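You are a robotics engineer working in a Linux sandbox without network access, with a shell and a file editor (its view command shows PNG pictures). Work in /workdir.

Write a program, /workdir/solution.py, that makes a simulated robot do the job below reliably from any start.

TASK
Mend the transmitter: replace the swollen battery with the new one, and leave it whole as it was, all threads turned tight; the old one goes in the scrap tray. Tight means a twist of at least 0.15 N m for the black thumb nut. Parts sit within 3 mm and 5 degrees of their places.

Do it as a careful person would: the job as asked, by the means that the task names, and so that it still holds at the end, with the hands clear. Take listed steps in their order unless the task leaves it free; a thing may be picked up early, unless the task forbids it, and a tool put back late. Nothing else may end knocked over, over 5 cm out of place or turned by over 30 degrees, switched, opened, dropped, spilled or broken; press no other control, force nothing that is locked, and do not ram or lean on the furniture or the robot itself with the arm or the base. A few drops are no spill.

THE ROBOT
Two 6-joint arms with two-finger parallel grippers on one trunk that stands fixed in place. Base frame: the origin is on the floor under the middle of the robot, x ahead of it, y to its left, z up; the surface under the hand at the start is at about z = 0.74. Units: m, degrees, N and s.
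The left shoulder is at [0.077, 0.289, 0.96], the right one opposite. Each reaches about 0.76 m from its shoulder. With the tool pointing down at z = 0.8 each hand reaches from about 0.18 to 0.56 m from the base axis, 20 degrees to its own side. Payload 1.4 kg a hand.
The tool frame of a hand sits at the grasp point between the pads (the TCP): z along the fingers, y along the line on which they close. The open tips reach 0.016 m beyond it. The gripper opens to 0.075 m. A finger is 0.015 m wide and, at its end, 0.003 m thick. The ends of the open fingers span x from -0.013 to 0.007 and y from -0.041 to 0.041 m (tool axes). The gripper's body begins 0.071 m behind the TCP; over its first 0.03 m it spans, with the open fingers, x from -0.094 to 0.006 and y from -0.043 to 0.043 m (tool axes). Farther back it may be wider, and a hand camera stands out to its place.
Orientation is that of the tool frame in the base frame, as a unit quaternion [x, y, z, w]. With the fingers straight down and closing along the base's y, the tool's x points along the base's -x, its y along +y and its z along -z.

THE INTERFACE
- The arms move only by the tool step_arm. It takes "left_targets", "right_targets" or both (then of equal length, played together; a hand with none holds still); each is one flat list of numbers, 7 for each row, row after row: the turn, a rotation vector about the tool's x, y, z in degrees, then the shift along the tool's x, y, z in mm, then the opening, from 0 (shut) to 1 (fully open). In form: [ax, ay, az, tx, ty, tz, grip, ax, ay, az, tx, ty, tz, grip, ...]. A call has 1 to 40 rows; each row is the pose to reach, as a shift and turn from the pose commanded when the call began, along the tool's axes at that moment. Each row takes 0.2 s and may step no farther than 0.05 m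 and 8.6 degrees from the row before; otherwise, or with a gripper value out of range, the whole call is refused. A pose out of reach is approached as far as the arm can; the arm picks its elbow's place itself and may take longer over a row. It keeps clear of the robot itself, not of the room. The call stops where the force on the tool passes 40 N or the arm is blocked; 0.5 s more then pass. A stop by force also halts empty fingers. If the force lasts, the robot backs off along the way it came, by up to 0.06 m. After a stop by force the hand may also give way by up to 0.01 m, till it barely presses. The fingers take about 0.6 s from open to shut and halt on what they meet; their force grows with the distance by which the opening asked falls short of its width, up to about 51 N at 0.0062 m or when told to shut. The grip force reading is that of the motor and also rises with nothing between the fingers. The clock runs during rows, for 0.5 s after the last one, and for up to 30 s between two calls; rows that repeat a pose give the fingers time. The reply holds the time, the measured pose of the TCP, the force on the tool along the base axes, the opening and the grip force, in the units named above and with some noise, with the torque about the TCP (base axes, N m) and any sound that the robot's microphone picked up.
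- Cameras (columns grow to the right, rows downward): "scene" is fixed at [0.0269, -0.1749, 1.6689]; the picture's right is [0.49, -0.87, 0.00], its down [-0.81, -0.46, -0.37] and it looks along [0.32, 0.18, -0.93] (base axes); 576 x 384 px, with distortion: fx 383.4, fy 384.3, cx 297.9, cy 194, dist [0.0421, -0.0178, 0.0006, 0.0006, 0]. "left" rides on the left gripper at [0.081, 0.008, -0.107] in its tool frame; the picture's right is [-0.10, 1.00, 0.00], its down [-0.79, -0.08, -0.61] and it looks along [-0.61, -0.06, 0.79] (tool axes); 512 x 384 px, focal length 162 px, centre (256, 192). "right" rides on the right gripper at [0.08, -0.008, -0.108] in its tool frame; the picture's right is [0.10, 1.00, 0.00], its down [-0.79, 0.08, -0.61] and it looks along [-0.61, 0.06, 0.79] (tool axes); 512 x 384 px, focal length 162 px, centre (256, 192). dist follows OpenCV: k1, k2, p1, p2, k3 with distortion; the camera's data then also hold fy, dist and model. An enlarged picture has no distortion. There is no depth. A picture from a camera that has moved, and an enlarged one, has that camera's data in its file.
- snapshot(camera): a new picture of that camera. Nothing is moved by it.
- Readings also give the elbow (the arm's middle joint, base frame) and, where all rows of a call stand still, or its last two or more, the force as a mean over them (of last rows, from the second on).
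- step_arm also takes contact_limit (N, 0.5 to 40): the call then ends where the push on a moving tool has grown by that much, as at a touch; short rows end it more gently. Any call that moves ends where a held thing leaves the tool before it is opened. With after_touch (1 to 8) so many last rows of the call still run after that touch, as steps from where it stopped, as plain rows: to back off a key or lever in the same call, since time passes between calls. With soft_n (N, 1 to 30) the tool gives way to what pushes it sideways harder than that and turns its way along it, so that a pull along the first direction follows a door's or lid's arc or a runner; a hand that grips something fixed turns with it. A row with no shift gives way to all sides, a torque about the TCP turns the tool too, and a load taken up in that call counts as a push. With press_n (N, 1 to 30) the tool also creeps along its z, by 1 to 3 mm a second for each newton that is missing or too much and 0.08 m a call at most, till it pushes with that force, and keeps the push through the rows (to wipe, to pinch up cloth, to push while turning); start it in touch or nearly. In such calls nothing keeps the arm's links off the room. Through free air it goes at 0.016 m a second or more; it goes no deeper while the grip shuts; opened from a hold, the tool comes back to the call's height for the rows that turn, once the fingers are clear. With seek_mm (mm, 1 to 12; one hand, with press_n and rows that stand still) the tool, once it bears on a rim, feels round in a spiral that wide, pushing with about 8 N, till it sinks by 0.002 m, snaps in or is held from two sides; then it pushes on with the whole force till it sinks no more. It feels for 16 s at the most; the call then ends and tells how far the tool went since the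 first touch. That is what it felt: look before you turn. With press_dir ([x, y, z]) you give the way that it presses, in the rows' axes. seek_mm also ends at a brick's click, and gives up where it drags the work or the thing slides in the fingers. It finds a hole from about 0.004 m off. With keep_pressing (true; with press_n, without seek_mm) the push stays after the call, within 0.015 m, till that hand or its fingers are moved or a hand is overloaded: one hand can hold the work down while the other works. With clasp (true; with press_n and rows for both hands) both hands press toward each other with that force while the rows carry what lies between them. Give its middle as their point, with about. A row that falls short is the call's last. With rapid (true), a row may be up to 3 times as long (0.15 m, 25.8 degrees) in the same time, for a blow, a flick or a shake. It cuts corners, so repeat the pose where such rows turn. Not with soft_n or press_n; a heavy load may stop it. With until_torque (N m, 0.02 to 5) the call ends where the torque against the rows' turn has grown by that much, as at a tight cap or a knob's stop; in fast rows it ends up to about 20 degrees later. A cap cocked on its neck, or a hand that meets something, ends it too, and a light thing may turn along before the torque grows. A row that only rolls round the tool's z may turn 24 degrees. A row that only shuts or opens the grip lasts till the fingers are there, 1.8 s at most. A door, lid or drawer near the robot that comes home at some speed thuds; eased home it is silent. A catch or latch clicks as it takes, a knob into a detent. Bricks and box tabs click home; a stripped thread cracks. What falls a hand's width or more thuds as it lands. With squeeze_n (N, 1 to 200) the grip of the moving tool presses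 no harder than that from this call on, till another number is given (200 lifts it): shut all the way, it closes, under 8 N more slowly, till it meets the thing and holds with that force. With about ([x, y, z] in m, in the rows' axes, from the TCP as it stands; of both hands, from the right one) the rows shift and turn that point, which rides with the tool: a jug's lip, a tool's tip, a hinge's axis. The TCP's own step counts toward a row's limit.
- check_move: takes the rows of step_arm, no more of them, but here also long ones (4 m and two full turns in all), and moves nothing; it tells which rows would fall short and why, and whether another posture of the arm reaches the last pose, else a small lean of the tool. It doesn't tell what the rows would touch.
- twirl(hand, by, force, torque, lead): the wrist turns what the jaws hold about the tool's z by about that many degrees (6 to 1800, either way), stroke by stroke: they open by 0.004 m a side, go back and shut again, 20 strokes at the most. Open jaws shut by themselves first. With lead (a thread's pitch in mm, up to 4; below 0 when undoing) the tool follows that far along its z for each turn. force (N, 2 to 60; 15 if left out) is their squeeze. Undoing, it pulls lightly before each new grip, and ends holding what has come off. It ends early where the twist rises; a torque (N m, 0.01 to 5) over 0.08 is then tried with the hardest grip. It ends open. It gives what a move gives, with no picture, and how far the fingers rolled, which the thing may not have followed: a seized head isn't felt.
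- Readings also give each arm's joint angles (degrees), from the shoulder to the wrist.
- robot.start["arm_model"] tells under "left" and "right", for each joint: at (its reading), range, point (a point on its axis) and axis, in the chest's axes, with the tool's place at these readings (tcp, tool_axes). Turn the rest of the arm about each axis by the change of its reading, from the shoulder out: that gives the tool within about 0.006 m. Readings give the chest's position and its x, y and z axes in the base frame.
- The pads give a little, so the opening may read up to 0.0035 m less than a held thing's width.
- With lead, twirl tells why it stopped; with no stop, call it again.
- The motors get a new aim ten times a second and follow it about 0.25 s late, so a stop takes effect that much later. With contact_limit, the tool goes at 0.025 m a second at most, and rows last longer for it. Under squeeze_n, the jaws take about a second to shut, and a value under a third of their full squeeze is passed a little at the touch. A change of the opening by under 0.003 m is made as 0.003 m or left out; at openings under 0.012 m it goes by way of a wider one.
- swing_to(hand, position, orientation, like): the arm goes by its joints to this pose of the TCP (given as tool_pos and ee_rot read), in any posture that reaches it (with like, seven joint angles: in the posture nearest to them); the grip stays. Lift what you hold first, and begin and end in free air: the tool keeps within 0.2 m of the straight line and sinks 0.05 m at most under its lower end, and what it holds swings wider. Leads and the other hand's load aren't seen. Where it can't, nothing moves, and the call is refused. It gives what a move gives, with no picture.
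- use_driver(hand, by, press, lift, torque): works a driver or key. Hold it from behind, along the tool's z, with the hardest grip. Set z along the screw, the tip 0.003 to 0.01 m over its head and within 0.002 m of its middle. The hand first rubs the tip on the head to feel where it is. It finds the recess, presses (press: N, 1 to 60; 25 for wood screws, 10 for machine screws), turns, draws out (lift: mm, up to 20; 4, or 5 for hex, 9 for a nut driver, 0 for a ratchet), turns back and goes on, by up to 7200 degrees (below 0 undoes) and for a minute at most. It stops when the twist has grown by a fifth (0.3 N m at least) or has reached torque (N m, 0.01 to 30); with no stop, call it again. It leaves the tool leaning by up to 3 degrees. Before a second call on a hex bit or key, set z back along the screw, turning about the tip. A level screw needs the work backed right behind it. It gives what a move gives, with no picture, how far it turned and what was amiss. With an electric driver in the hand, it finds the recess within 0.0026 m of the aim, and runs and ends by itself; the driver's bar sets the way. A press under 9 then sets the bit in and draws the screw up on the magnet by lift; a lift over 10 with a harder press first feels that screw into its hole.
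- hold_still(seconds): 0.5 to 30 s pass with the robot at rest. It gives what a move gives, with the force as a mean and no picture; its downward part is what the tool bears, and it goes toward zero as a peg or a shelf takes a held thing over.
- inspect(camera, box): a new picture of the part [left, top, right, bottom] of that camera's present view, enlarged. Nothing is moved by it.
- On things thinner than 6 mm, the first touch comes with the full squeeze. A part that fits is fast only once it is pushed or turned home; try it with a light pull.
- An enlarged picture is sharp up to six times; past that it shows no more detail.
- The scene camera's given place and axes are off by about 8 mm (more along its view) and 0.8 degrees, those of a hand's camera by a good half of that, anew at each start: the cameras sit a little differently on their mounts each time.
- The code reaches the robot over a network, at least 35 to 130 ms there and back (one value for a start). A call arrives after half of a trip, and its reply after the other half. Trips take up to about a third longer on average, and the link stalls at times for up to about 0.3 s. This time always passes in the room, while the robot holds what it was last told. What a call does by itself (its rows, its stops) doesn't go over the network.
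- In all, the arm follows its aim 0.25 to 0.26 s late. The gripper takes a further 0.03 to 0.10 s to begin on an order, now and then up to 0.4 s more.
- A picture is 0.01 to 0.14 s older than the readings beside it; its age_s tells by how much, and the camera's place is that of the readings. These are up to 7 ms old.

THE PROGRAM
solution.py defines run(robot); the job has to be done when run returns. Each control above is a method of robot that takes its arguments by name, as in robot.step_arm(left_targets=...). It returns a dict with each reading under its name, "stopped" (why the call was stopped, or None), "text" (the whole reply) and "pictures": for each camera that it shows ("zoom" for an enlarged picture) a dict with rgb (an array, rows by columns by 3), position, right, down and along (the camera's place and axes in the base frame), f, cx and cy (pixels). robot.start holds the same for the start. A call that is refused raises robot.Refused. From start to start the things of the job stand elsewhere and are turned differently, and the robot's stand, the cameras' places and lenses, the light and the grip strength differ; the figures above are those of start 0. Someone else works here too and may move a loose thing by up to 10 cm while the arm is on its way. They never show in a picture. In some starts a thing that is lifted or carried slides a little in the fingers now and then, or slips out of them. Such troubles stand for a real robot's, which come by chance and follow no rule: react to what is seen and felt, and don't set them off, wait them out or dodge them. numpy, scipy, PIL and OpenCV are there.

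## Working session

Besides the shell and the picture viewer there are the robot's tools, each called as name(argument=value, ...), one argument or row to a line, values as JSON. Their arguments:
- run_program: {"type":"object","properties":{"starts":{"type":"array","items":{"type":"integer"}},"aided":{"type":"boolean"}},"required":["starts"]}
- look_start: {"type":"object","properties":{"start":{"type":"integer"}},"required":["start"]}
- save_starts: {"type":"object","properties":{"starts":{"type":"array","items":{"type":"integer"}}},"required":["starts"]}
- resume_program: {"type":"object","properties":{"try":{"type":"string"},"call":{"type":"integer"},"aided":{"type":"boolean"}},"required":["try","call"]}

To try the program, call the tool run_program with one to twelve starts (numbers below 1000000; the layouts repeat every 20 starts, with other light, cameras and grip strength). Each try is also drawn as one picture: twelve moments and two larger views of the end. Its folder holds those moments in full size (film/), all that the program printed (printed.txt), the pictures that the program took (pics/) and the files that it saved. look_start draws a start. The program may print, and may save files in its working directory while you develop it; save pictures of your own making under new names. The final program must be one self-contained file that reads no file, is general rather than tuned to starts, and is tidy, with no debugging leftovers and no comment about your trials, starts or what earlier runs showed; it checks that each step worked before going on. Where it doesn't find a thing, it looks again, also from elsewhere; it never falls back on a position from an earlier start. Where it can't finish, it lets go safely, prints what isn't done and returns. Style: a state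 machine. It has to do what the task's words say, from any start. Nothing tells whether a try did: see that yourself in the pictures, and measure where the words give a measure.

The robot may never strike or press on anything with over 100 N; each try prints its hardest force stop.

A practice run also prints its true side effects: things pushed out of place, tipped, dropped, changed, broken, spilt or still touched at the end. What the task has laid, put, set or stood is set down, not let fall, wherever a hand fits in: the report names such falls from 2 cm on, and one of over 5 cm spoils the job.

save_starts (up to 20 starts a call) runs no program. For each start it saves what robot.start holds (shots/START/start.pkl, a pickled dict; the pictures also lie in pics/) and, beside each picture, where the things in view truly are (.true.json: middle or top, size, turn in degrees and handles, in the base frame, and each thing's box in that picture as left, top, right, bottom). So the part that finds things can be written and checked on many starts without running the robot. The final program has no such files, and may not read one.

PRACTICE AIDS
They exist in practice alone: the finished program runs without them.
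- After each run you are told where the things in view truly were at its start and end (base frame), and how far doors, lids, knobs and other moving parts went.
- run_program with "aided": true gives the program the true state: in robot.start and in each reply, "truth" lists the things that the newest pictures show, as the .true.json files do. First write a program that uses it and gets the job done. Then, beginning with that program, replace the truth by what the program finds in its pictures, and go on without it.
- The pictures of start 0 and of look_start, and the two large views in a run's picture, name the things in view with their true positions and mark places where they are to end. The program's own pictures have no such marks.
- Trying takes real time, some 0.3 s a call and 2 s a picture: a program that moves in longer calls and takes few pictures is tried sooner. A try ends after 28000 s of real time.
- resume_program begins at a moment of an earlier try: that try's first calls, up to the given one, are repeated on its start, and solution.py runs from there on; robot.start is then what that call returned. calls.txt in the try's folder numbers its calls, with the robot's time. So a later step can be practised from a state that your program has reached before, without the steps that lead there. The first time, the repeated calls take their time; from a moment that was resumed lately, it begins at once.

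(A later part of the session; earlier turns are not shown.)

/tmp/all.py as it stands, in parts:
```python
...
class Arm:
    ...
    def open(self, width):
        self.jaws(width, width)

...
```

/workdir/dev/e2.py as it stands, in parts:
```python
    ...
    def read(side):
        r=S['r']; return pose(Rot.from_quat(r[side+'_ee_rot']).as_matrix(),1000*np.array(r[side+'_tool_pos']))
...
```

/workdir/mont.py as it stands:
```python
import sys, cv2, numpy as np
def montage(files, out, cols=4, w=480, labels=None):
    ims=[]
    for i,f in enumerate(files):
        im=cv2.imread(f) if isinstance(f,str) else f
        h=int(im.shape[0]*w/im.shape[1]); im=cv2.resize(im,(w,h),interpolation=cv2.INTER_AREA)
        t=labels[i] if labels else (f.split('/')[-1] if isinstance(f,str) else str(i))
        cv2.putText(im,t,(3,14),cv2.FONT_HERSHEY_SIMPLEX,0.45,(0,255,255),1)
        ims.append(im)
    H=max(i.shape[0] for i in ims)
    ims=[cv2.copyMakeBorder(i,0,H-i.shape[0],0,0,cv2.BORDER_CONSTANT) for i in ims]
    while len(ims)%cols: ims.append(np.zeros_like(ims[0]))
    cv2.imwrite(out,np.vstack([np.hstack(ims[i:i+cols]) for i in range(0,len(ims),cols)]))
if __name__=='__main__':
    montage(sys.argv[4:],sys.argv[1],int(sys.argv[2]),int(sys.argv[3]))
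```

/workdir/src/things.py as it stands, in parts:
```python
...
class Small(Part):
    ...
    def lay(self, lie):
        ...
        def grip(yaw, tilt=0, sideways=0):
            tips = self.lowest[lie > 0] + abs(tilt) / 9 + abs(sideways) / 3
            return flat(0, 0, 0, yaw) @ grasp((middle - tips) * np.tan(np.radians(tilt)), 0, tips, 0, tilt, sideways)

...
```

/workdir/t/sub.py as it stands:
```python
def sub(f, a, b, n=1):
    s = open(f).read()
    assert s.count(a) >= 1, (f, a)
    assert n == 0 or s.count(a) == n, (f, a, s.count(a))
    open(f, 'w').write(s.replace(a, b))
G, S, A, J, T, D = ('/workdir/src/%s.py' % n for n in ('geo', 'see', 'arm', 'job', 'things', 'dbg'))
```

run_program(
  starts=[200,201,202,203,204,205,206,207,208,209],
)

```text
start 200: the program ran to its end; ended at 1066 s after 845 calls; force stops 0; side effects: none; picture: runs/050_start200/film.png
truly, at the start (base frame, m): transmitter housing middle [0.392, 0.073, 0.766], turned -52.0 degrees; screen board middle [0.362, 0.05, 0.774], turned -52.0 degrees; orange key pad middle [0.337, 0.03, 0.776], turned -52.0 degrees; white face plate middle [0.362, 0.05, 0.785], turned -52.0 degrees; new battery middle [0.463, -0.201, 0.749], turned 60.0 degrees; black thumb nut middle [0.293, 0.074, 0.786], turned -52.0 degrees; black thumb nut middle [0.369, -0.024, 0.786], turned -52.0 degrees; blue stick knob middle [0.339, 0.105, 0.79], turned -52.0 degrees; blue stick knob middle [0.411, 0.014, 0.79], turned -52.0 degrees; scrap top [0.285, -0.22, 0.744], turned -90.0 degrees; scrap tray middle [0.285, -0.22, 0.754], turned -90.0 degrees; leaflet middle [0.682, 0.009, 0.873], turned -95.0 degrees
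truly, at the end (base frame, m): transmitter housing middle [0.386, 0.069, 0.766], turned -55.0 degrees; screen board middle [0.354, 0.048, 0.774], turned -55.0 degrees; orange key pad middle [0.328, 0.03, 0.776], turned -55.0 degrees; white face plate middle [0.355, 0.048, 0.785], turned -56.0 degrees; new battery middle [0.355, 0.048, 0.754], turned -56.0 degrees; black thumb nut middle [0.287, 0.076, 0.786], turned 15.0 degrees; black thumb nut middle [0.357, -0.026, 0.786], turned 12.0 degrees; blue stick knob middle [0.335, 0.104, 0.79], turned -56.0 degrees; blue stick knob middle [0.401, 0.009, 0.79], turned -29.0 degrees; swollen battery middle [0.282, -0.223, 0.753], turned -15.0 degrees; scrap top [0.291, -0.222, 0.744], turned -90.0 degrees; scrap tray middle [0.291, -0.222, 0.754], turned -90.0 degrees
The battery is changed and the transmitter is whole.

start 201: the program ran to its end; ended at 1222 s after 994 calls; force stops 1, the hardest at 40 N; side effects: none; picture: runs/050_start201/film.png
truly, at the start (base frame, m): transmitter housing middle [0.367, 0.253, 0.766], turned -129.0 degrees; screen board middle [0.338, 0.276, 0.774], turned -129.0 degrees; orange key pad middle [0.313, 0.296, 0.776], turned -129.0 degrees; white face plate middle [0.338, 0.276, 0.785], turned -129.0 degrees; new battery middle [0.474, -0.048, 0.749], turned 171.0 degrees; black thumb nut middle [0.346, 0.35, 0.786], turned -129.0 degrees; black thumb nut middle [0.268, 0.253, 0.786], turned -129.0 degrees; blue stick knob middle [0.387, 0.311, 0.79], turned -129.0 degrees; blue stick knob middle [0.314, 0.221, 0.79], turned -129.0 degrees; scrap top [0.335, -0.22, 0.744], turned -90.0 degrees; scrap tray middle [0.335, -0.22, 0.754], turned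 -90.0 degrees
truly, at the end (base frame, m): transmitter housing middle [0.366, 0.255, 0.766], turned -130.0 degrees; screen board middle [0.336, 0.278, 0.774], turned -129.0 degrees; orange key pad middle [0.312, 0.299, 0.776], turned -130.0 degrees; white face plate middle [0.337, 0.278, 0.785], turned -129.0 degrees; black thumb nut middle [0.345, 0.352, 0.786], turned -131.0 degrees; black thumb nut middle [0.266, 0.256, 0.786], turned -174.0 degrees; blue stick knob middle [0.386, 0.313, 0.79], turned -8.0 degrees; blue stick knob middle [0.312, 0.224, 0.79], turned -131.0 degrees; swollen battery middle [0.329, -0.223, 0.753], turned 179.0 degrees; scrap top [0.335, -0.22, 0.744], turned -90.0 degrees; scrap tray middle [0.335, -0.22, 0.754], turned -90.0 degrees
carry: the face plate has left the fingers
set_down: the left arm cannot reach [ 330. -220.  768.]
carry: the swollen battery has left the fingers
pick: the left arm was stopped: stopped in row 1 (left hand): the force on the tool passed its limit at 40 N (the readings are from after the stop); the commanded pose is now the measured one
examine: tuple indices must be integers or slices, not numpy.bool
examine: tuple indices must be integers or slices, not numpy.bool
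examine: tuple indices must be integers or slices, not numpy.bool
examine: tuple indices must be integers or slices, not numpy.bool
examine: tuple indices must be integers or slices, not numpy.bool
The battery is changed and the transmitter is whole.

start 202: the program ran to its end; ended at 1075 s after 863 calls; force stops 0; side effects: none; picture: runs/050_start202/film.png
truly, at the start (base frame, m): transmitter housing middle [0.419, 0.285, 0.766], turned -118.0 degrees; screen board middle [0.386, 0.303, 0.774], turned -118.0 degrees; orange key pad middle [0.358, 0.317, 0.776], turned -118.0 degrees; white face plate middle [0.386, 0.303, 0.785], turned -118.0 degrees; new battery middle [0.497, 0.026, 0.749], turned -138.0 degrees; black thumb nut middle [0.38, 0.376, 0.786], turned -118.0 degrees; black thumb nut middle [0.322, 0.266, 0.786], turned -118.0 degrees; blue stick knob middle [0.427, 0.347, 0.79], turned -118.0 degrees; blue stick knob middle [0.374, 0.244, 0.79], turned -118.0 degrees; scrap top [0.464, -0.15, 0.744], turned 33.0 degrees; scrap tray middle [0.464, -0.15, 0.754], turned 33.0 degrees
truly, at the end (base frame, m): transmitter housing middle [0.414, 0.289, 0.766], turned -115.0 degrees; screen board middle [0.38, 0.306, 0.774], turned -115.0 degrees; orange key pad middle [0.351, 0.319, 0.776], turned -115.0 degrees; white face plate middle [0.381, 0.306, 0.785], turned -115.0 degrees; new battery middle [0.38, 0.305, 0.754], turned -115.0 degrees; black thumb nut middle [0.37, 0.379, 0.786], turned -95.0 degrees; black thumb nut middle [0.317, 0.266, 0.786], turned -106.0 degrees; blue stick knob middle [0.419, 0.351, 0.79], turned -112.0 degrees; blue stick knob middle [0.369, 0.246, 0.79], turned -109.0 degrees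; swollen battery middle [0.463, -0.153, 0.753], turned -166.0 degrees; scrap top [0.464, -0.15, 0.744], turned 33.0 degrees; scrap tray middle [0.464, -0.15, 0.754], turned 33.0 degrees
The battery is changed and the transmitter is whole.

start 203: the program ran to its end; ended at 1179 s after 945 calls; force stops 0; side effects: none; picture: runs/050_start203/film.png
truly, at the start (base frame, m): transmitter housing middle [0.325, 0.171, 0.766], turned -134.0 degrees; screen board middle [0.298, 0.197, 0.774], turned -134.0 degrees; orange key pad middle [0.275, 0.219, 0.776], turned -134.0 degrees; white face plate middle [0.298, 0.197, 0.785], turned -134.0 degrees; new battery middle [0.597, -0.078, 0.749], turned -121.0 degrees; black thumb nut middle [0.313, 0.27, 0.786], turned -134.0 degrees; black thumb nut middle [0.226, 0.181, 0.786], turned -134.0 degrees; blue stick knob middle [0.35, 0.228, 0.79], turned -134.0 degrees; blue stick knob middle [0.269, 0.144, 0.79], turned -134.0 degrees; scrap top [0.285, -0.17, 0.744], turned -90.0 degrees; scrap tray middle [0.285, -0.17, 0.754], turned -90.0 degrees; leaflet middle [0.63, 0.213, 0.873], turned -85.0 degrees
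truly, at the end (base frame, m): transmitter housing middle [0.323, 0.175, 0.766], turned -135.0 degrees; screen board middle [0.296, 0.201, 0.774], turned -135.0 degrees; orange key pad middle [0.273, 0.223, 0.776], turned -135.0 degrees; white face plate middle [0.297, 0.201, 0.785], turned -135.0 degrees; new battery middle [0.297, 0.201, 0.754], turned -135.0 degrees; black thumb nut middle [0.312, 0.273, 0.786], turned -122.0 degrees; black thumb nut middle [0.225, 0.185, 0.786], turned -62.0 degrees; blue stick knob middle [0.349, 0.231, 0.79], turned -164.0 degrees; blue stick knob middle [0.267, 0.149, 0.79], turned -118.0 degrees; swollen battery middle [0.283, -0.171, 0.753], turned -179.0 degrees; scrap top [0.285, -0.17, 0.744], turned -90.0 degrees; scrap tray middle [0.285, -0.17, 0.754], turned -90.0 degrees; leaflet middle [0.63, 0.213, 0.873], turned -85.0 degrees
carry: the screen board has left the fingers
carry: the screen board has left the fingers
The battery is changed and the transmitter is whole.

start 204: the program ran to its end; ended at 1092 s after 895 calls; force stops 0; side effects: none; picture: runs/050_start204/film.png
truly, at the start (base frame, m): transmitter housing middle [0.498, 0.125, 0.766], turned -130.0 degrees; screen board middle [0.469, 0.149, 0.774], turned -130.0 degrees; orange key pad middle [0.445, 0.17, 0.776], turned -130.0 degrees; white face plate middle [0.469, 0.149, 0.785], turned -130.0 degrees; new battery middle [0.546, -0.11, 0.749], turned -69.0 degrees; black thumb nut middle [0.479, 0.222, 0.786], turned -130.0 degrees; black thumb nut middle [0.398, 0.128, 0.786], turned -130.0 degrees; blue stick knob middle [0.519, 0.183, 0.79], turned -130.0 degrees; blue stick knob middle [0.444, 0.095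, 0.79], turned -130.0 degrees; scrap top [0.385, -0.27, 0.744], turned -90.0 degrees; scrap tray middle [0.385, -0.27, 0.754], turned -90.0 degrees
truly, at the end (base frame, m): transmitter housing middle [0.49, 0.134, 0.766], turned -129.0 degrees; screen board middle [0.46, 0.158, 0.774], turned -129.0 degrees; orange key pad middle [0.436, 0.177, 0.776], turned -129.0 degrees; white face plate middle [0.461, 0.157, 0.785], turned -129.0 degrees; new battery middle [0.461, 0.158, 0.754], turned -129.0 degrees; black thumb nut middle [0.469, 0.231, 0.786], turned -113.0 degrees; black thumb nut middle [0.391, 0.135, 0.786], turned -102.0 degrees; blue stick knob middle [0.51, 0.192, 0.79], turned -128.0 degrees; blue stick knob middle [0.436, 0.103, 0.79], turned -160.0 degrees; swollen battery middle [0.38, -0.272, 0.753], turned 165.0 degrees; scrap top [0.385, -0.27, 0.744], turned -90.0 degrees; scrap tray middle [0.385, -0.27, 0.754], turned -90.0 degrees
The battery is changed and the transmitter is whole.

start 205: the program ran to its end; ended at 1094 s after 820 calls; force stops 0; side effects: none; picture: runs/050_start205/film.png
truly, at the start (base frame, m): transmitter housing middle [0.52, 0.254, 0.766], turned -134.0 degrees; screen board middle [0.493, 0.28, 0.774], turned -134.0 degrees; orange key pad middle [0.47, 0.302, 0.776], turned -134.0 degrees; white face plate middle [0.493, 0.28, 0.785], turned -134.0 degrees; new battery middle [0.552, -0.16, 0.749], turned 168.0 degrees; black thumb nut middle [0.507, 0.352, 0.786], turned -134.0 degrees; black thumb nut middle [0.421, 0.264, 0.786], turned -134.0 degrees; blue stick knob middle [0.545, 0.31, 0.79], turned -134.0 degrees; blue stick knob middle [0.464, 0.227, 0.79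], turned -134.0 degrees; scrap top [0.351, -0.043, 0.744], turned 54.0 degrees; scrap tray middle [0.351, -0.043, 0.754], turned 54.0 degrees
truly, at the end (base frame, m): transmitter housing middle [0.506, 0.259, 0.766], turned -130.0 degrees; screen board middle [0.477, 0.283, 0.774], turned -130.0 degrees; orange key pad middle [0.452, 0.303, 0.776], turned -130.0 degrees; white face plate middle [0.476, 0.283, 0.785], turned -130.0 degrees; black thumb nut middle [0.486, 0.356, 0.786], turned -64.0 degrees; black thumb nut middle [0.407, 0.261, 0.786], turned -111.0 degrees; blue stick knob middle [0.526, 0.317, 0.79], turned -132.0 degrees; blue stick knob middle [0.452, 0.228, 0.79], turned -154.0 degrees; swollen battery middle [0.352, -0.048, 0.753], turned 122.0 degrees; scrap top [0.351, -0.043, 0.744], turned 54.0 degrees; scrap tray middle [0.351, -0.043, 0.754], turned 54.0 degrees
The battery is changed and the transmitter is whole.

start 206: the program ran to its end; ended at 1113 s after 862 calls; force stops 0; side effects: none; picture: runs/050_start206/film.png
truly, at the start (base frame, m): transmitter housing middle [0.531, 0.115, 0.766], turned -121.0 degrees; screen board middle [0.498, 0.134, 0.774], turned -121.0 degrees; orange key pad middle [0.471, 0.15, 0.776], turned -121.0 degrees; white face plate middle [0.498, 0.134, 0.785], turned -121.0 degrees; new battery middle [0.557, -0.089, 0.749], turned -59.0 degrees; black thumb nut middle [0.495, 0.208, 0.786], turned -121.0 degrees; black thumb nut middle [0.432, 0.101, 0.786], turned -121.0 degrees; blue stick knob middle [0.542, 0.176, 0.79], turned -121.0 degrees; blue stick knob middle [0.482, 0.076, 0.79], turned -121.0 degrees; scrap top [0.435, -0.22, 0.744], turned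 -90.0 degrees; scrap tray middle [0.435, -0.22, 0.754], turned -90.0 degrees
truly, at the end (base frame, m): transmitter housing middle [0.531, 0.112, 0.766], turned -122.0 degrees; screen board middle [0.499, 0.132, 0.774], turned -122.0 degrees; orange key pad middle [0.471, 0.149, 0.776], turned -122.0 degrees; white face plate middle [0.499, 0.132, 0.785], turned -122.0 degrees; new battery middle [0.499, 0.132, 0.754], turned -122.0 degrees; black thumb nut middle [0.498, 0.206, 0.786], turned -87.0 degrees; black thumb nut middle [0.432, 0.1, 0.786], turned -106.0 degrees; blue stick knob middle [0.543, 0.172, 0.79], turned -150.0 degrees; blue stick knob middle [0.482, 0.074, 0.79], turned -93.0 degrees; swollen battery middle [0.432, -0.221, 0.753], turned -151.0 degrees; scrap top [0.435, -0.22, 0.744], turned -90.0 degrees; scrap tray middle [0.435, -0.22, 0.754], turned -90.0 degrees
The battery is changed and the transmitter is whole.

start 207: the program ran to its end; ended at 1114 s after 899 calls; force stops 0; side effects: none; picture: runs/050_start207/film.png
truly, at the start (base frame, m): transmitter housing middle [0.452, 0.298, 0.766], turned -122.0 degrees; screen board middle [0.42, 0.318, 0.774], turned -122.0 degrees; orange key pad middle [0.393, 0.335, 0.776], turned -122.0 degrees; white face plate middle [0.42, 0.318, 0.785], turned -122.0 degrees; new battery middle [0.443, 0.093, 0.749], turned 94.0 degrees; black thumb nut middle [0.419, 0.392, 0.786], turned -122.0 degrees; black thumb nut middle [0.353, 0.287, 0.786], turned -122.0 degrees; blue stick knob middle [0.464, 0.359, 0.79], turned -122.0 degrees; blue stick knob middle [0.403, 0.261, 0.79], turned -122.0 degrees; scrap top [0.477, -0.092, 0.744], turned 91.0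 degrees; scrap tray middle [0.477, -0.092, 0.754], turned 91.0 degrees
truly, at the end (base frame, m): transmitter housing middle [0.442, 0.307, 0.766], turned -119.0 degrees; screen board middle [0.409, 0.325, 0.774], turned -119.0 degrees; orange key pad middle [0.381, 0.34, 0.776], turned -119.0 degrees; white face plate middle [0.41, 0.325, 0.785], turned -119.0 degrees; new battery middle [0.409, 0.325, 0.754], turned -119.0 degrees; black thumb nut middle [0.404, 0.398, 0.786], turned -102.0 degrees; black thumb nut middle [0.344, 0.29, 0.786], turned -63.0 degrees; blue stick knob middle [0.451, 0.368, 0.79], turned -87.0 degrees; blue stick knob middle [0.395, 0.266, 0.79], turned -118.0 degrees; swollen battery middle [0.478, -0.094, 0.753], turned -135.0 degrees; scrap top [0.477, -0.092, 0.744], turned 91.0 degrees; scrap tray middle [0.477, -0.092, 0.754], turned 91.0 degrees
The battery is changed and the transmitter is whole.

start 208: the program ran to its end; ended at 1131 s after 879 calls; force stops 0; side effects: none; picture: runs/050_start208/film.png
truly, at the start (base frame, m): transmitter housing middle [0.453, 0.177, 0.766], turned -84.0 degrees; screen board middle [0.416, 0.173, 0.774], turned -84.0 degrees; orange key pad middle [0.384, 0.17, 0.776], turned -84.0 degrees; white face plate middle [0.416, 0.173, 0.785], turned -84.0 degrees; new battery middle [0.454, -0.202, 0.749], turned 85.0 degrees; black thumb nut middle [0.37, 0.23, 0.786], turned -84.0 degrees; black thumb nut middle [0.383, 0.107, 0.786], turned -84.0 degrees; blue stick knob middle [0.426, 0.232, 0.79], turned -84.0 degrees; blue stick knob middle [0.438, 0.117, 0.79], turned -84.0 degrees; scrap top [0.37, -0.061, 0.744], turned -73.0 degrees; scrap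 tray middle [0.37, -0.061, 0.754], turned -73.0 degrees; leaflet middle [0.721, 0.185, 0.873], turned -94.0 degrees
truly, at the end (base frame, m): transmitter housing middle [0.445, 0.175, 0.766], turned -86.0 degrees; screen board middle [0.407, 0.173, 0.774], turned -86.0 degrees; orange key pad middle [0.376, 0.171, 0.776], turned -86.0 degrees; white face plate middle [0.408, 0.173, 0.785], turned -86.0 degrees; new battery middle [0.408, 0.173, 0.754], turned -86.0 degrees; black thumb nut middle [0.364, 0.232, 0.786], turned -42.0 degrees; black thumb nut middle [0.372, 0.108, 0.786], turned -50.0 degrees; blue stick knob middle [0.42, 0.232, 0.79], turned -124.0 degrees; blue stick knob middle [0.428, 0.116, 0.79], turned -116.0 degrees; swollen battery middle [0.371, -0.061, 0.753], turned -48.0 degrees; scrap top [0.368, -0.06, 0.744], turned -73.0 degrees; scrap tray middle [0.368, -0.06, 0.754], turned -73.0 degrees
The battery is changed and the transmitter is whole.

start 209: the program ran to its end; ended at 1084 s after 841 calls; force stops 0; side effects: none; picture: runs/050_start209/film.png
truly, at the start (base frame, m): transmitter housing middle [0.492, 0.048, 0.766], turned -99.0 degrees; screen board middle [0.455, 0.054, 0.774], turned -99.0 degrees; orange key pad middle [0.424, 0.059, 0.776], turned -99.0 degrees; white face plate middle [0.455, 0.054, 0.785], turned -99.0 degrees; new battery middle [0.323, 0.229, 0.749], turned 2.0 degrees; black thumb nut middle [0.425, 0.121, 0.786], turned -99.0 degrees; black thumb nut middle [0.406, -0.002, 0.786], turned -99.0 degrees; blue stick knob middle [0.48, 0.109, 0.79], turned -99.0 degrees; blue stick knob middle [0.462, -0.006, 0.79], turned -99.0 degrees; scrap top [0.335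, -0.17, 0.744], turned -90.0 degrees; scrap tray middle [0.335, -0.17, 0.754], turned -90.0 degrees
truly, at the end (base frame, m): transmitter housing middle [0.494, 0.047, 0.766], turned -100.0 degrees; screen board middle [0.457, 0.053, 0.774], turned -100.0 degrees; orange key pad middle [0.425, 0.059, 0.776], turned -100.0 degrees; white face plate middle [0.458, 0.053, 0.785], turned -100.0 degrees; new battery middle [0.457, 0.054, 0.754], turned -100.0 degrees; black thumb nut middle [0.428, 0.122, 0.786], turned -62.0 degrees; black thumb nut middle [0.407, -0.001, 0.786], turned -39.0 degrees; blue stick knob middle [0.483, 0.108, 0.79], turned -102.0 degrees; blue stick knob middle [0.463, -0.006, 0.79], turned -91.0 degrees; swollen battery middle [0.333, -0.174, 0.753], turned -153.0 degrees; scrap top [0.338, -0.169, 0.744], turned -90.0 degrees; scrap tray middle [0.338, -0.169, 0.754], turned -90.0 degrees
The battery is changed and the transmitter is whole.
```

View /workdir/runs/050_start201/film.png

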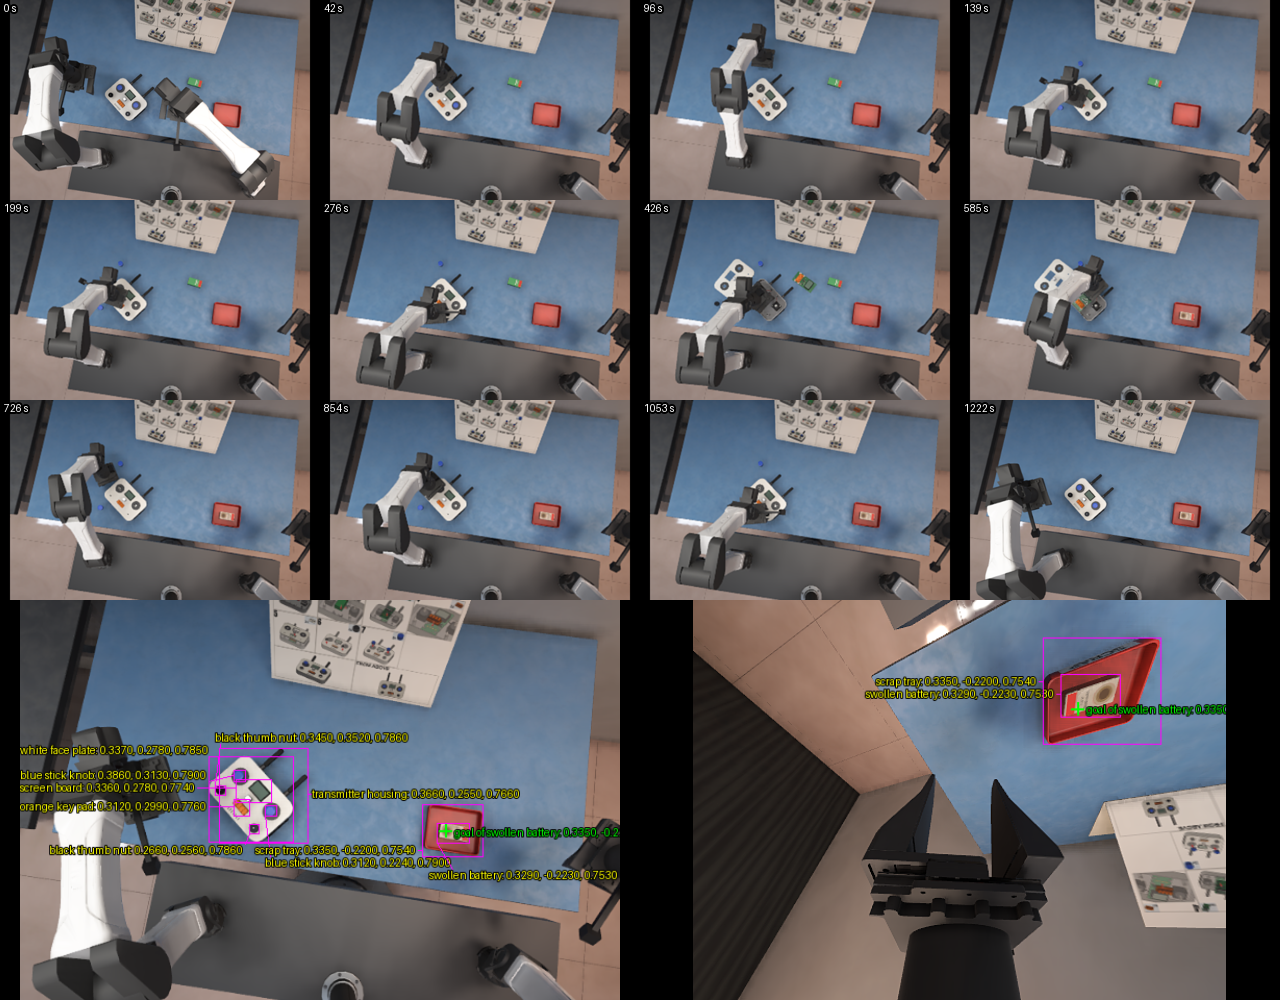

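```bash
cd /workdir && ls runs/050_start201 && ls runs/050_start201/pics | wc -l && grep -n -i "stopped\|thud\|heard" runs/050_start201/calls.txt | cut -c1-220 | head -40; head -c 600 runs/050_start201/calls.txt; cat show.sh
```

```text
calls.txt
film
film.png
pics
printed.txt
solution.py
652
1 4.2 s step_arm
2 4.3 s inspect
3 7.9 s step_arm
4 7.9 s snapshot
5 10.7 s step_arm
6 10.8 s snapshot
7 10.8 s inspect
8 12.6 s inspect
9 18.1 s step_arm
10 18.1 s snapshot
11 18.2 s inspect
12 18.6 s inspect
13 22.1 s step_arm
14 22.1 s inspect
15 24.5 s step_arm
16 24.6 s snapshot
17 27.4 s step_arm
18 27.4 s snapshot
19 27.5 s inspect
20 30.7 s step_arm
21 30.7 s snapshot
22 30.8 s inspect
23 35.8 s step_arm
24 38.1 s step_arm
25 38.2 s inspect
26 41.5 s step_arm
27 41.6 s inspect
28 42.6 s step_arm
29 42.7 s inspect
30 44.1 s step_arm
31 44.8 s step_arm
32 45.6 s step_arm
33 46.4 s step_a#!/bin/bash
# show.sh run_dir from to [width]: compact log
awk -v a=$2 -v b=$3 '{ if ($1 ~ /^[0-9]+$/) n=$1; if (n>=a && n<=b) print }' /workdir/runs/$1/printed.txt | sed -E 's/ +/ /g; s/ lead \[.*//; s/ lean \[.*//; s/\[ /[/g' | cut -c1-${4:-130}
```

```bash
cd /workdir && grep -n swing_to runs/050_start201/calls.txt; ls runs/050_start201/pics | head -5; ls runs/050_start201/pics | tail -4; python3 - <<'P'
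import re
L=[l.split() for l in open('runs/050_start201/calls.txt')]
k=0
for l in L:
    if l[-1] in('inspect','snapshot'): k+=1
    if l[-1]=='swing_to': print(l,k)
print(k)
P
```

```text
235:235 363.6 s swing_to
322:322 480.6 s swing_to
554:554 680.0 s swing_to
000_left.json
000_left.png
000_right.json
000_right.png
000_scene.json
989_zoom.json
989_zoom.png
994_zoom.json
994_zoom.png
['235', '363.6', 's', 'swing_to'] 69
['322', '480.6', 's', 'swing_to'] 97
['554', '680.0', 's', 'swing_to'] 182
323
```

```bash
cd /workdir && sed -n 535,640p runs/050_start201/calls.txt | tr '\n' ';' | sed 's/step_arm/st/g; s/inspect/IN/g'; echo; f=$(ls runs/050_start201/pics/*.png | awk -F/ '{n=substr($4,1,3)+0; if(n>=540 && n<=615) print}'); echo $f | tr ' ' '\n' | wc -l; python3 mont.py m.png 6 260 $(echo $f | tr ' ' '\n' | head -30)
```

```text
535 658.6 s st;536 659.4 s st;537 660.1 s st;538 660.9 s st;539 661.6 s st;540 661.7 s IN;541 662.9 s st;542 664.3 s st;543 664.3 s IN;544 671.2 s st;545 671.2 s IN;546 672.2 s st;547 672.4 s IN;548 673.6 s st;549 674.7 s st;550 675.9 s st;551 677.0 s st;552 678.2 s st;553 679.3 s st;554 680.0 s swing_to;555 681.4 s st;556 683.7 s st;557 688.9 s st;558 689.0 s IN;559 689.1 s snapshot;560 689.2 s IN;561 694.8 s st;562 694.9 s snapshot;563 695.0 s IN;564 700.7 s st;565 700.7 s IN;566 701.8 s st;567 701.8 s IN;568 703.0 s st;569 704.2 s st;570 705.3 s st;571 706.5 s st;572 707.6 s st;573 708.8 s st;574 710.0 s st;575 710.7 s st;576 711.5 s st;577 712.2 s st;578 714.4 s st;579 714.4 s IN;580 716.3 s st;581 716.3 s IN;582 720.0 s st;583 720.1 s IN;584 721.2 s st;585 722.0 s st;586 722.8 s st;587 723.5 s st;588 724.3 s st;589 725.0 s st;590 726.4 s st;591 727.6 s st;592 732.2 s st;593 732.2 s snapshot;594 732.3 s IN;595 737.9 s st;596 738.0 s IN;597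 739.4 s st;598 741.5 s st;599 745.5 s st;600 745.5 s IN;601 745.7 s snapshot;602 745.7 s IN;603 748.2 s st;604 748.2 s snapshot;605 748.3 s IN;606 753.8 s st;607 753.8 s IN;608 755.2 s st;609 757.4 s st;610 761.3 s st;611 761.4 s IN;612 761.5 s snapshot;613 761.6 s IN;614 764.1 s st;615 764.1 s snapshot;616 764.2 s IN;617 768.7 s st;618 768.7 s IN;619 770.1 s st;620 772.2 s st;621 775.4 s st;622 775.5 s IN;623 775.6 s snapshot;624 775.7 s IN;625 778.2 s st;626 778.2 s snapshot;627 778.3 s IN;628 784.1 s st;629 784.2 s IN;630 785.5 s st;631 787.7 s st;632 791.7 s st;633 791.7 s IN;634 791.9 s snapshot;635 791.9 s IN;636 794.4 s st;637 794.6 s snapshot;638 794.6 s IN;639 799.7 s st;640 799.7 s IN;
26
```

View /workdir/m.png

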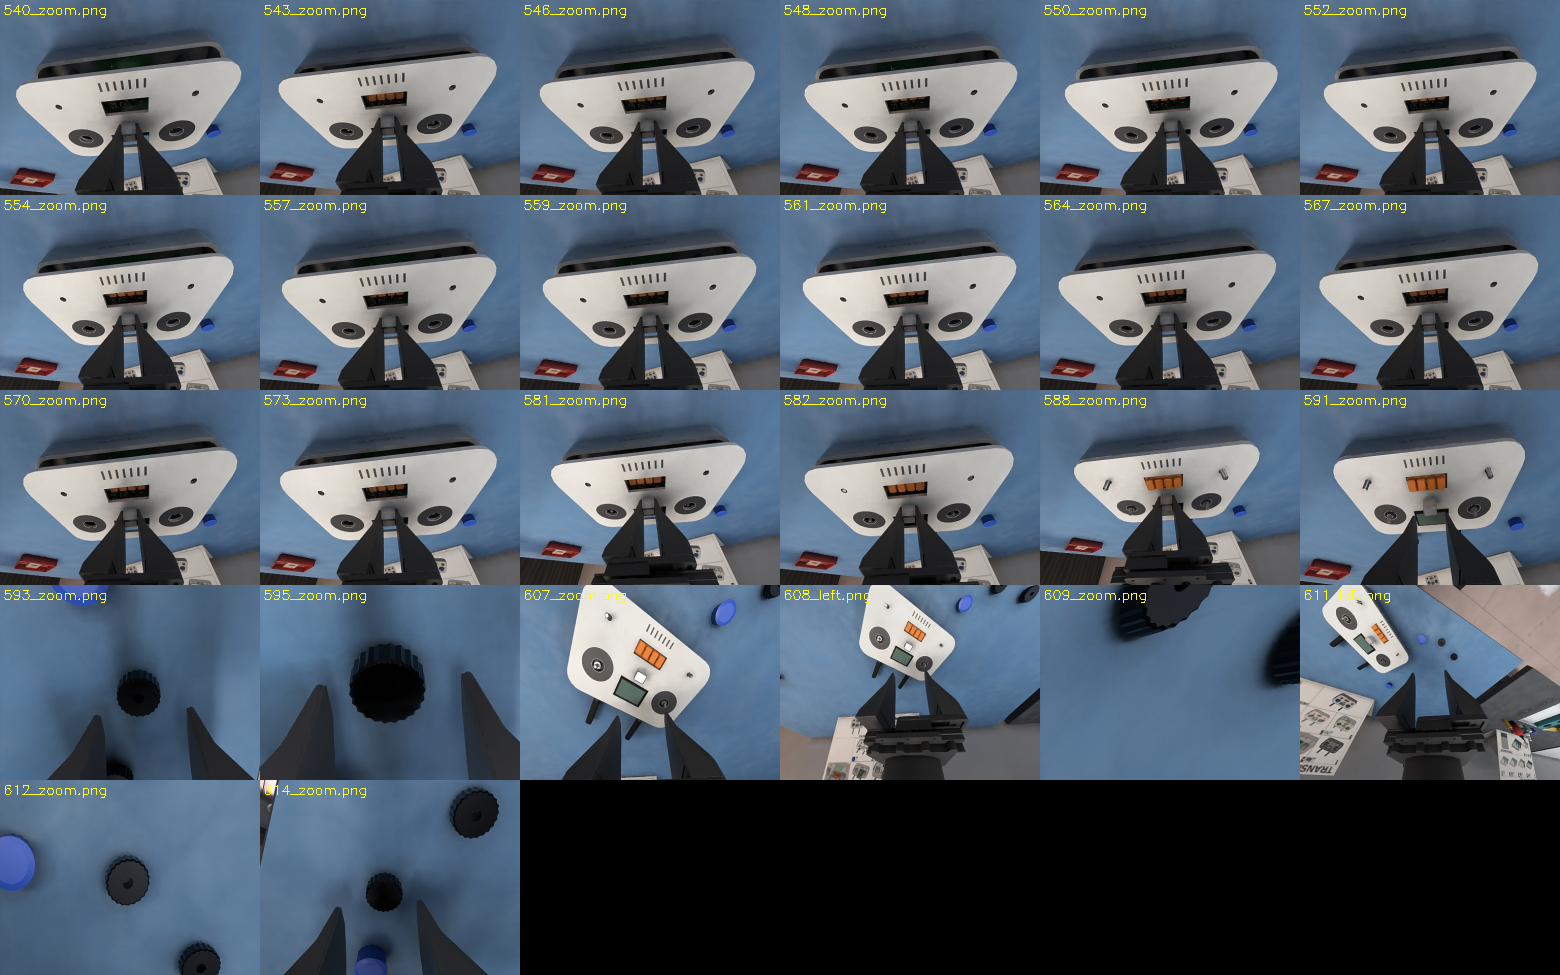

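```bash
cd /workdir && sed -n 300,345p runs/050_start201/calls.txt | tr '\n' ';' | sed 's/step_arm/st/g; s/inspect/IN/g'; echo; ls runs/050_start201/pics/*.png | tail -n +4 | sed -n '91,108p' > /tmp/l; python3 mont.py m.png 6 260 $(cat /tmp/l); cat src/dbg.py
```

```text
300 446.4 s st;301 449.5 s st;302 449.6 s IN;303 450.9 s st;304 451.7 s st;305 452.4 s st;306 453.8 s st;307 454.9 s st;308 455.0 s IN;309 461.5 s st;310 467.7 s st;311 467.8 s IN;312 468.8 s st;313 468.8 s IN;314 470.0 s st;315 471.3 s st;316 472.7 s st;317 473.8 s st;318 475.6 s st;319 476.9 s st;320 477.0 s IN;321 479.8 s st;322 480.6 s swing_to;323 482.1 s st;324 482.9 s st;325 482.9 s snapshot;326 483.0 s IN;327 486.5 s st;328 486.6 s snapshot;329 486.6 s IN;330 491.6 s st;331 491.6 s IN;332 492.7 s st;333 492.7 s IN;334 493.9 s st;335 495.3 s st;336 496.5 s st;337 497.6 s st;338 499.6 s st;339 500.9 s st;340 501.0 s IN;341 504.6 s st;342 504.6 s IN;343 504.7 s IN;344 505.9 s st;345 506.7 s st;
import io, base64, traceback, pickle, time
np.set_printoptions(precision=1, suppress=True, linewidth=220)
RESUME = None; PAD = 1300
class Dev:
    robot = None; n = 0; truth = []; logs = []
def fmt(x):
    if isinstance(x, np.ndarray) and x.shape == (4, 4): return f'[{x[0,3]:.1f} {x[1,3]:.1f} {x[2,3]:.1f} y{yaw_of(x):.1f} t{min(tilt_of(x),180-tilt_of(x)):.1f}]'
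    if isinstance(x, (float, np.floating)): return f'{x:.2f}'
    return str(x)
def trace(*a):
    print(f'{Dev.robot.calls if Dev.robot else 0:4d}', *[fmt(x) for x in a])
def trace_move(a):
    r = a.reply
    print(f'{Dev.robot.calls:4d}     . {a.side[0]} t{r["time_s"]:.0f}', fmt(a.tool), 'F', np.array(r[a.side + '_ft_force']), 'Mz', r[a.side + '_wrist_torque'][2], f'w{a.width:.1f}', 'lead', np.array2string(a.aim - a.q, precision=2))
def overlay(view, shape, T, covers, text=''):
    k = 1 if view.size[0] > 600 else 1.5
    im = cv2.resize(view.rgb, None, fx=k, fy=k, interpolation=cv2.INTER_CUBIC)[..., ::-1].copy()
    seen = shape.seen_from(inv(T)[:3, 3])
    i, uv, n = edges_in(view, seen, T, covers)
    if len(i):
        off, st = match(view, uv, n, seen.contrasts[i], 3)
        for p, o, s in zip(uv, off, st):
            cv2.circle(im, tuple(np.round(((p + 0.5) * k - 0.5) * 8).astype(int)), 9, (0, 255, 0) if abs(o) < 1.3 and s > 3 else (0, 0, 255), -1, cv2.LINE_AA, 3)
    cv2.putText(im, text, (5, im.shape[0] - 8), 0, 0.7, (0, 255, 255), 2)
    return im
def trace_fit(arm, name, view, shape, guess, T, covers, quality):
    d = inv(guess) @ T
    trace('   fit', name, f'q={quality:.2f}', 'd', d[:3, 3], turn_of(d), 'at', arm.eye @ T, 'lean', turn_of(arm.lean), f'lift {arm.lift:.1f}')
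    tag = f'fit_{Dev.robot.calls:04d}_{name.replace(" ", "")}'
    cv2.imwrite(tag + '.jpg', overlay(view, shape, T, covers, f'{name} {quality:.2f}'))
    Dev.logs.append(dict(call=Dev.robot.calls, name=name, rgb=cv2.imencode('.png', view.rgb)[1], f=view.f, centre=view.centre, guess=guess, T=T, covers=covers, quality=quality, tool=arm.tool, mount=arm.mount))
def trace_truth(*names):
    H = [t for t in Dev.truth if t['name'] == 'transmitter housing']
    S = flat(*(1000 * np.array(H[0]['centre'][:2])), 740, H[0]['yaw']) @ flat(0, -37.5, 0) if H else None
    for t in Dev.truth:
        if 'centre' in t and any(n in t['name'] for n in names):
            c = 1000 * np.array(t['centre'])
            if H and len(names) == 1 and np.abs(apply(inv(S), c)[:2]).max() > 100: continue
            print('        truth', t['name'], c, 'yaw', t['yaw'], 'tilt', t['tilt'], *(('rel', apply(inv(S), c)) if H else ()))
class Proxy:
    def __init__(self, r): self.r = r; self.start = r.start; self.Refused = r.Refused; self.calls = 0; self.t = 0
    def __getattr__(self, name):
        f = getattr(self.r, name)
        def g(**k):
            self.calls += 1; out = f(**k); self.t = out.get('time_s', self.t)
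            if out.get('truth'): Dev.truth = out['truth']
            extra = [l for l in out['text'].split('\n') if l and not l.startswith(('left_', 'right_', 'chest', 'time', 'left joints', 'right joints', 'stops so'))]
            if extra and name not in ('snapshot', 'inspect'): print(f'{self.calls:4d}  ##', name, extra)
            return out
        return g
def trace_state(job, state):
    robot = Dev.robot
    print(f'{robot.calls:4d} == {state.__name__} t={robot.t:.0f} cpu={time.process_time():.0f}', getattr(job.part, 'name', ''), job.to)
    class P(pickle.Pickler):
        def persistent_id(self, o):
            if o is robot: return 'robot'
            if isinstance(o, type) and globals().get(o.__name__) is o: return o.__name__
    for a in job.arms: a.reply = {k: v for k, v in a.reply.items() if k not in ('pictures', 'truth')}
    with open(f'ck_{robot.calls:04d}_{state.__name__}.pkl', 'wb') as f: P(f).dump((job, state.__name__))
    if STOP and STOP(job, state.__name__): raise SystemExit
STOP = None
def run(robot):
    Dev.robot = p = Proxy(robot); Dev.truth = robot.start.get('truth') or []
    try:
        if RESUME:
            class U(pickle.Unpickler):
                def persistent_load(self, k): return p if k == 'robot' else globals()[k]
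            p.calls = RESUME[0]
            job, name = U(io.BytesIO(zlib.decompress(base64.b64decode(RESUME[1])))).load()
            job.run(getattr(job, START or name))
        else:
            job = Job(p); job.run(job.prepare)
    except SystemExit: print('STOPPED')
    except Exception: print(traceback.format_exc())
    finally:
        pickle.dump(Dev.logs, open('log.pkl', 'wb'))
        print(' ' * PAD)
import zlib
START = None
def trace_survey(job, views):
    for t in (job.body, job.tray, job.body.new): trace('FOUND', t.name, t.pose)
    pickle.dump([(a.side, a.true(read) @ a.mount, cv2.imencode('.png', v.rgb)[1], a.covers()) for a, read, v in views], open('survey.pkl', 'wb'))
    cv2.imwrite('map.png', draw_map(job))
def draw_map(job, k=4):
    top = job.top
    im = np.zeros(top.bare.shape + (3,), np.uint8) + 60
    im[top.to_edge > 0] = (150, 110, 80); im[top.bare] = (220, 160, 110); im[top.white] = (200, 200, 200); im[top.to_tall == 0] = (200, 100, 220)
    im = cv2.resize(im[::-1, ::-1].copy(), None, fx=k, fy=k, interpolation=cv2.INTER_NEAREST)
    px = lambda P: np.c_[(805 - P[:, 1]) * k / 10, (995 - P[:, 0]) * k / 10].round().astype(np.int32)
    for t in (job.body, job.tray, *job.body.parts):
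        for T, c in ((t.pose if t.place in ('loose', 'tray') else None, (0, 0, 0)), (t.spot, (0, 255, 255))):
            if T is not None: cv2.polylines(im, [px(apply(T, t.corners()[:4]))], True, c)
    return im
def trace_map(job): cv2.imwrite(f'map_{Dev.robot.calls:04d}.png', draw_map(job))
def trace_look(job):
    if Dev.truth:
        job.arm.picture(); trace_truth(job.part.name.split()[0] if 'batt' in job.part.name else job.part.name[-5:])
def trace_error(e):
    if not isinstance(e, Trouble): print(traceback.format_exc())
```

View /workdir/m.png

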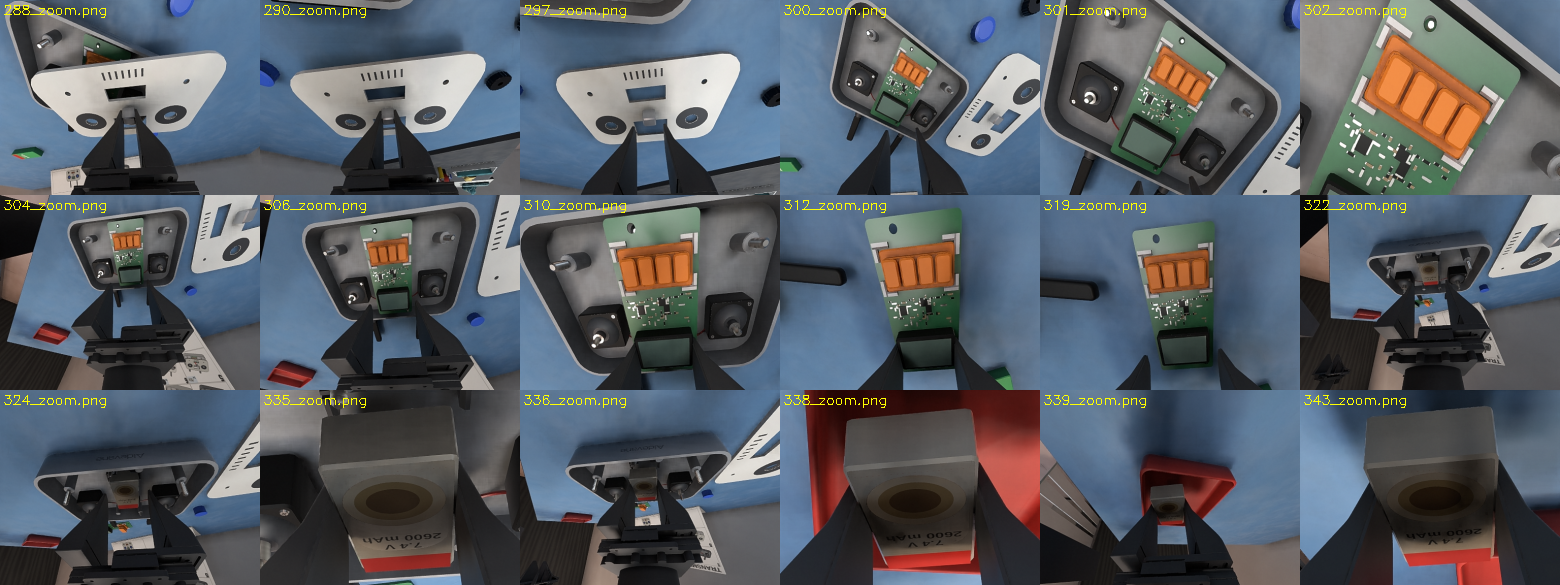

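```bash
cd /workdir && python3 - <<'P'
exec(open('t/sub.py').read())
sub(T,"self.lowest[lie > 0]","self.lowest[bool(lie)]")
P
cat > solution.py <<'P'
def run(robot):
    print(robot.start['text'][:1200])
    robot.snapshot(camera='left')
    robot.inspect(camera='scene', box=[40,100,300,300])
    robot.snapshot(camera='right')
P
```

```text
(no output)
```

resume_program(
  try="050_start201",
  call=552,
)

```text
start 201: the program ran to its end; ended at 678 s after 3 calls; force stops 0; side effects: none; picture: runs/051_start201/film.png
truly, at the start (base frame, m): transmitter housing middle [0.367, 0.253, 0.766], turned -129.0 degrees; screen board middle [0.338, 0.276, 0.774], turned -129.0 degrees; orange key pad middle [0.313, 0.296, 0.776], turned -129.0 degrees; white face plate middle [0.338, 0.276, 0.785], turned -129.0 degrees; new battery middle [0.474, -0.048, 0.749], turned 171.0 degrees; black thumb nut middle [0.346, 0.35, 0.786], turned -129.0 degrees; black thumb nut middle [0.268, 0.253, 0.786], turned -129.0 degrees; blue stick knob middle [0.387, 0.311, 0.79], turned -129.0 degrees; blue stick knob middle [0.314, 0.221, 0.79], turned -129.0 degrees; scrap top [0.335, -0.22, 0.744], turned -90.0 degrees; scrap tray middle [0.335, -0.22, 0.754], turned -90.0 degrees
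truly, at the end (base frame, m): transmitter housing middle [0.366, 0.255, 0.766], turned -128.0 degrees; screen board middle [0.336, 0.278, 0.774], turned -128.0 degrees; orange key pad middle [0.311, 0.298, 0.776], turned -128.0 degrees; white face plate middle [0.337, 0.278, 0.786], turned -128.0 degrees; black thumb nut middle [0.262, 0.458, 0.747], turned -82.0 degrees; black thumb nut middle [0.283, 0.52, 0.747], turned 1.0 degrees; blue stick knob middle [0.281, 0.4, 0.749], turned 3.0 degrees; blue stick knob middle [0.517, 0.341, 0.749], turned -118.0 degrees; swollen battery middle [0.329, -0.223, 0.753], turned 179.0 degrees; scrap top [0.335, -0.22, 0.744], turned -90.0 degrees; scrap tray middle [0.335, -0.22, 0.754], turned -90.0 degrees
time_s: 678.2
left_tool_pos: [0.2585, 0.4561, 0.7603]
left_ee_rot: [0.707, -0.707, -0.016, 0.0]
left_ft_force: [0.9, 0.9, -0.6]
left_wrist_torque: [0.02, 0.04, 0.05]
left_grip_width: 0.0384
left_grip_force: 0.1
left_joint angles: [-44.2, 24.1, 0.0, 132.0, 24.0, 91.8, 45.8]
left_elbow: [0.152, 0.3888, 1.2011]
right_tool_pos: [0.2696, -0.3997, 0.9647]
right_ee_rot: [0.219, 0.973, -0.029, 0.063]
right_ft_force: [-0.1, 0.4, -0.2]
right_wrist_torque: [-0.02, -0.05, 0.0]
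right_grip_width: 0.0515
right_grip_force: 0.0
right_joint angles: [-24.4, -6.2, 0.0, 113.1, 65.4, 91.7, 0.9]
right_elbow: [0.0522, -0.296, 1.2218]
left joints allow a turn about the tool's z of: [170.0, -70.0]
chest position: [0.0003, 0.0001, 0.9601]
chest axes: [[1.0, 0.0, 0.0], [0.0, 1.0, 0.0], [0.0, 0.0, 1.0]]
```

resume_program(
  try="050_start201",
  call=553,
)

```text
start 201: the program ran to its end; ended at 679 s after 3 calls; force stops 1, the hardest at 40 N; side effects: none; picture: runs/052_start201/film.png
truly, at the start (base frame, m): transmitter housing middle [0.367, 0.253, 0.766], turned -129.0 degrees; screen board middle [0.338, 0.276, 0.774], turned -129.0 degrees; orange key pad middle [0.313, 0.296, 0.776], turned -129.0 degrees; white face plate middle [0.338, 0.276, 0.785], turned -129.0 degrees; new battery middle [0.474, -0.048, 0.749], turned 171.0 degrees; black thumb nut middle [0.346, 0.35, 0.786], turned -129.0 degrees; black thumb nut middle [0.268, 0.253, 0.786], turned -129.0 degrees; blue stick knob middle [0.387, 0.311, 0.79], turned -129.0 degrees; blue stick knob middle [0.314, 0.221, 0.79], turned -129.0 degrees; scrap top [0.335, -0.22, 0.744], turned -90.0 degrees; scrap tray middle [0.335, -0.22, 0.754], turned -90.0 degrees
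truly, at the end (base frame, m): transmitter housing middle [0.366, 0.255, 0.766], turned -128.0 degrees; screen board middle [0.336, 0.278, 0.774], turned -128.0 degrees; orange key pad middle [0.311, 0.298, 0.776], turned -128.0 degrees; white face plate middle [0.337, 0.278, 0.786], turned -128.0 degrees; black thumb nut middle [0.262, 0.458, 0.747], turned -82.0 degrees; black thumb nut middle [0.283, 0.52, 0.747], turned 1.0 degrees; blue stick knob middle [0.281, 0.4, 0.749], turned 3.0 degrees; blue stick knob middle [0.517, 0.341, 0.749], turned -118.0 degrees; swollen battery middle [0.329, -0.223, 0.753], turned 179.0 degrees; scrap top [0.335, -0.22, 0.744], turned -90.0 degrees; scrap tray middle [0.335, -0.22, 0.754], turned -90.0 degrees
time_s: 679.3
left_tool_pos: [0.2573, 0.455, 0.7555]
left_ee_rot: [-0.706, 0.708, 0.015, -0.004]
left_ft_force: [-0.3, 0.3, 1.3]
left_wrist_torque: [0.05, -0.03, 0.05]
left_grip_width: 0.0384
left_grip_force: 0.1
left_joint angles: [-44.2, 25.1, 0.0, 132.1, 23.2, 91.8, 45.6]
left_elbow: [0.155, 0.3918, 1.1991]
right_tool_pos: [0.2697, -0.3996, 0.9647]
right_ee_rot: [0.219, 0.973, -0.029, 0.063]
right_ft_force: [-0.2, 0.4, -0.1]
right_wrist_torque: [-0.02, -0.04, -0.01]
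right_grip_width: 0.0515
right_grip_force: 0.0
right_joint angles: [-24.4, -6.2, 0.0, 113.1, 65.4, 91.7, 0.9]
right_elbow: [0.0522, -0.296, 1.2218]
left joints allow a turn about the tool's z of: [180.0, -70.0]
chest position: [0.0003, 0.0001, 0.9601]
chest axes: [[1.0, 0.0, 0.0], [0.0, 1.0, 0.0], [0.0, 0.0, 1.0]]
stops so far: 1, the hardest at 40 N
stopped in row 1 (left hand): the force on the tool passed its limit at 40 N (the readings are from after the stop); the commanded pose is now the measured one
```

```bash
cd /workdir && grep -l "passed its limit" runs/*/printed.txt | tail -30; echo; for f in $(grep -l "passed its limit" runs/03[4-9]*/printed.txt runs/04*/printed.txt); do echo $f; grep "passed its limit" $f | cut -c1-150; done
```

```text
runs/010_start8/printed.txt
runs/012_start33/printed.txt
runs/032_start13/printed.txt
runs/036_start105/printed.txt
runs/041_start68/printed.txt
runs/043_start143/printed.txt
runs/050_start201/printed.txt
runs/052_start201/printed.txt

runs/036_start105/printed.txt
 165  ## step_arm ['stopped in row 1 (left hand): the force on the tool passed its limit at 40 N (the readings are from after the stop); the commanded
runs/041_start68/printed.txt
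 241  ## step_arm ['stopped in row 20 (left hand): the force on the tool passed its limit at 40 N (the readings are from after the stop); the commande
examine: the left arm was stopped: stopped in row 20 (left hand): the force on the tool passed its limit at 40 N (the readings are from after the stop
runs/043_start143/printed.txt
 902  ## step_arm ['stopped in row 3 (left hand): the force on the tool passed its limit at 40 N (the readings are from after the stop); the commanded
pick: the left arm was stopped: stopped in row 3 (left hand): the force on the tool passed its limit at 40 N (the readings are from after the stop); t
 928  ## step_arm ['stopped in row 1 (left hand): the force on the tool passed its limit at 40 N (the readings are from after the stop); the commanded
pick: the left arm was stopped: stopped in row 1 (left hand): the force on the tool passed its limit at 40 N (the readings are from after the stop); t
```

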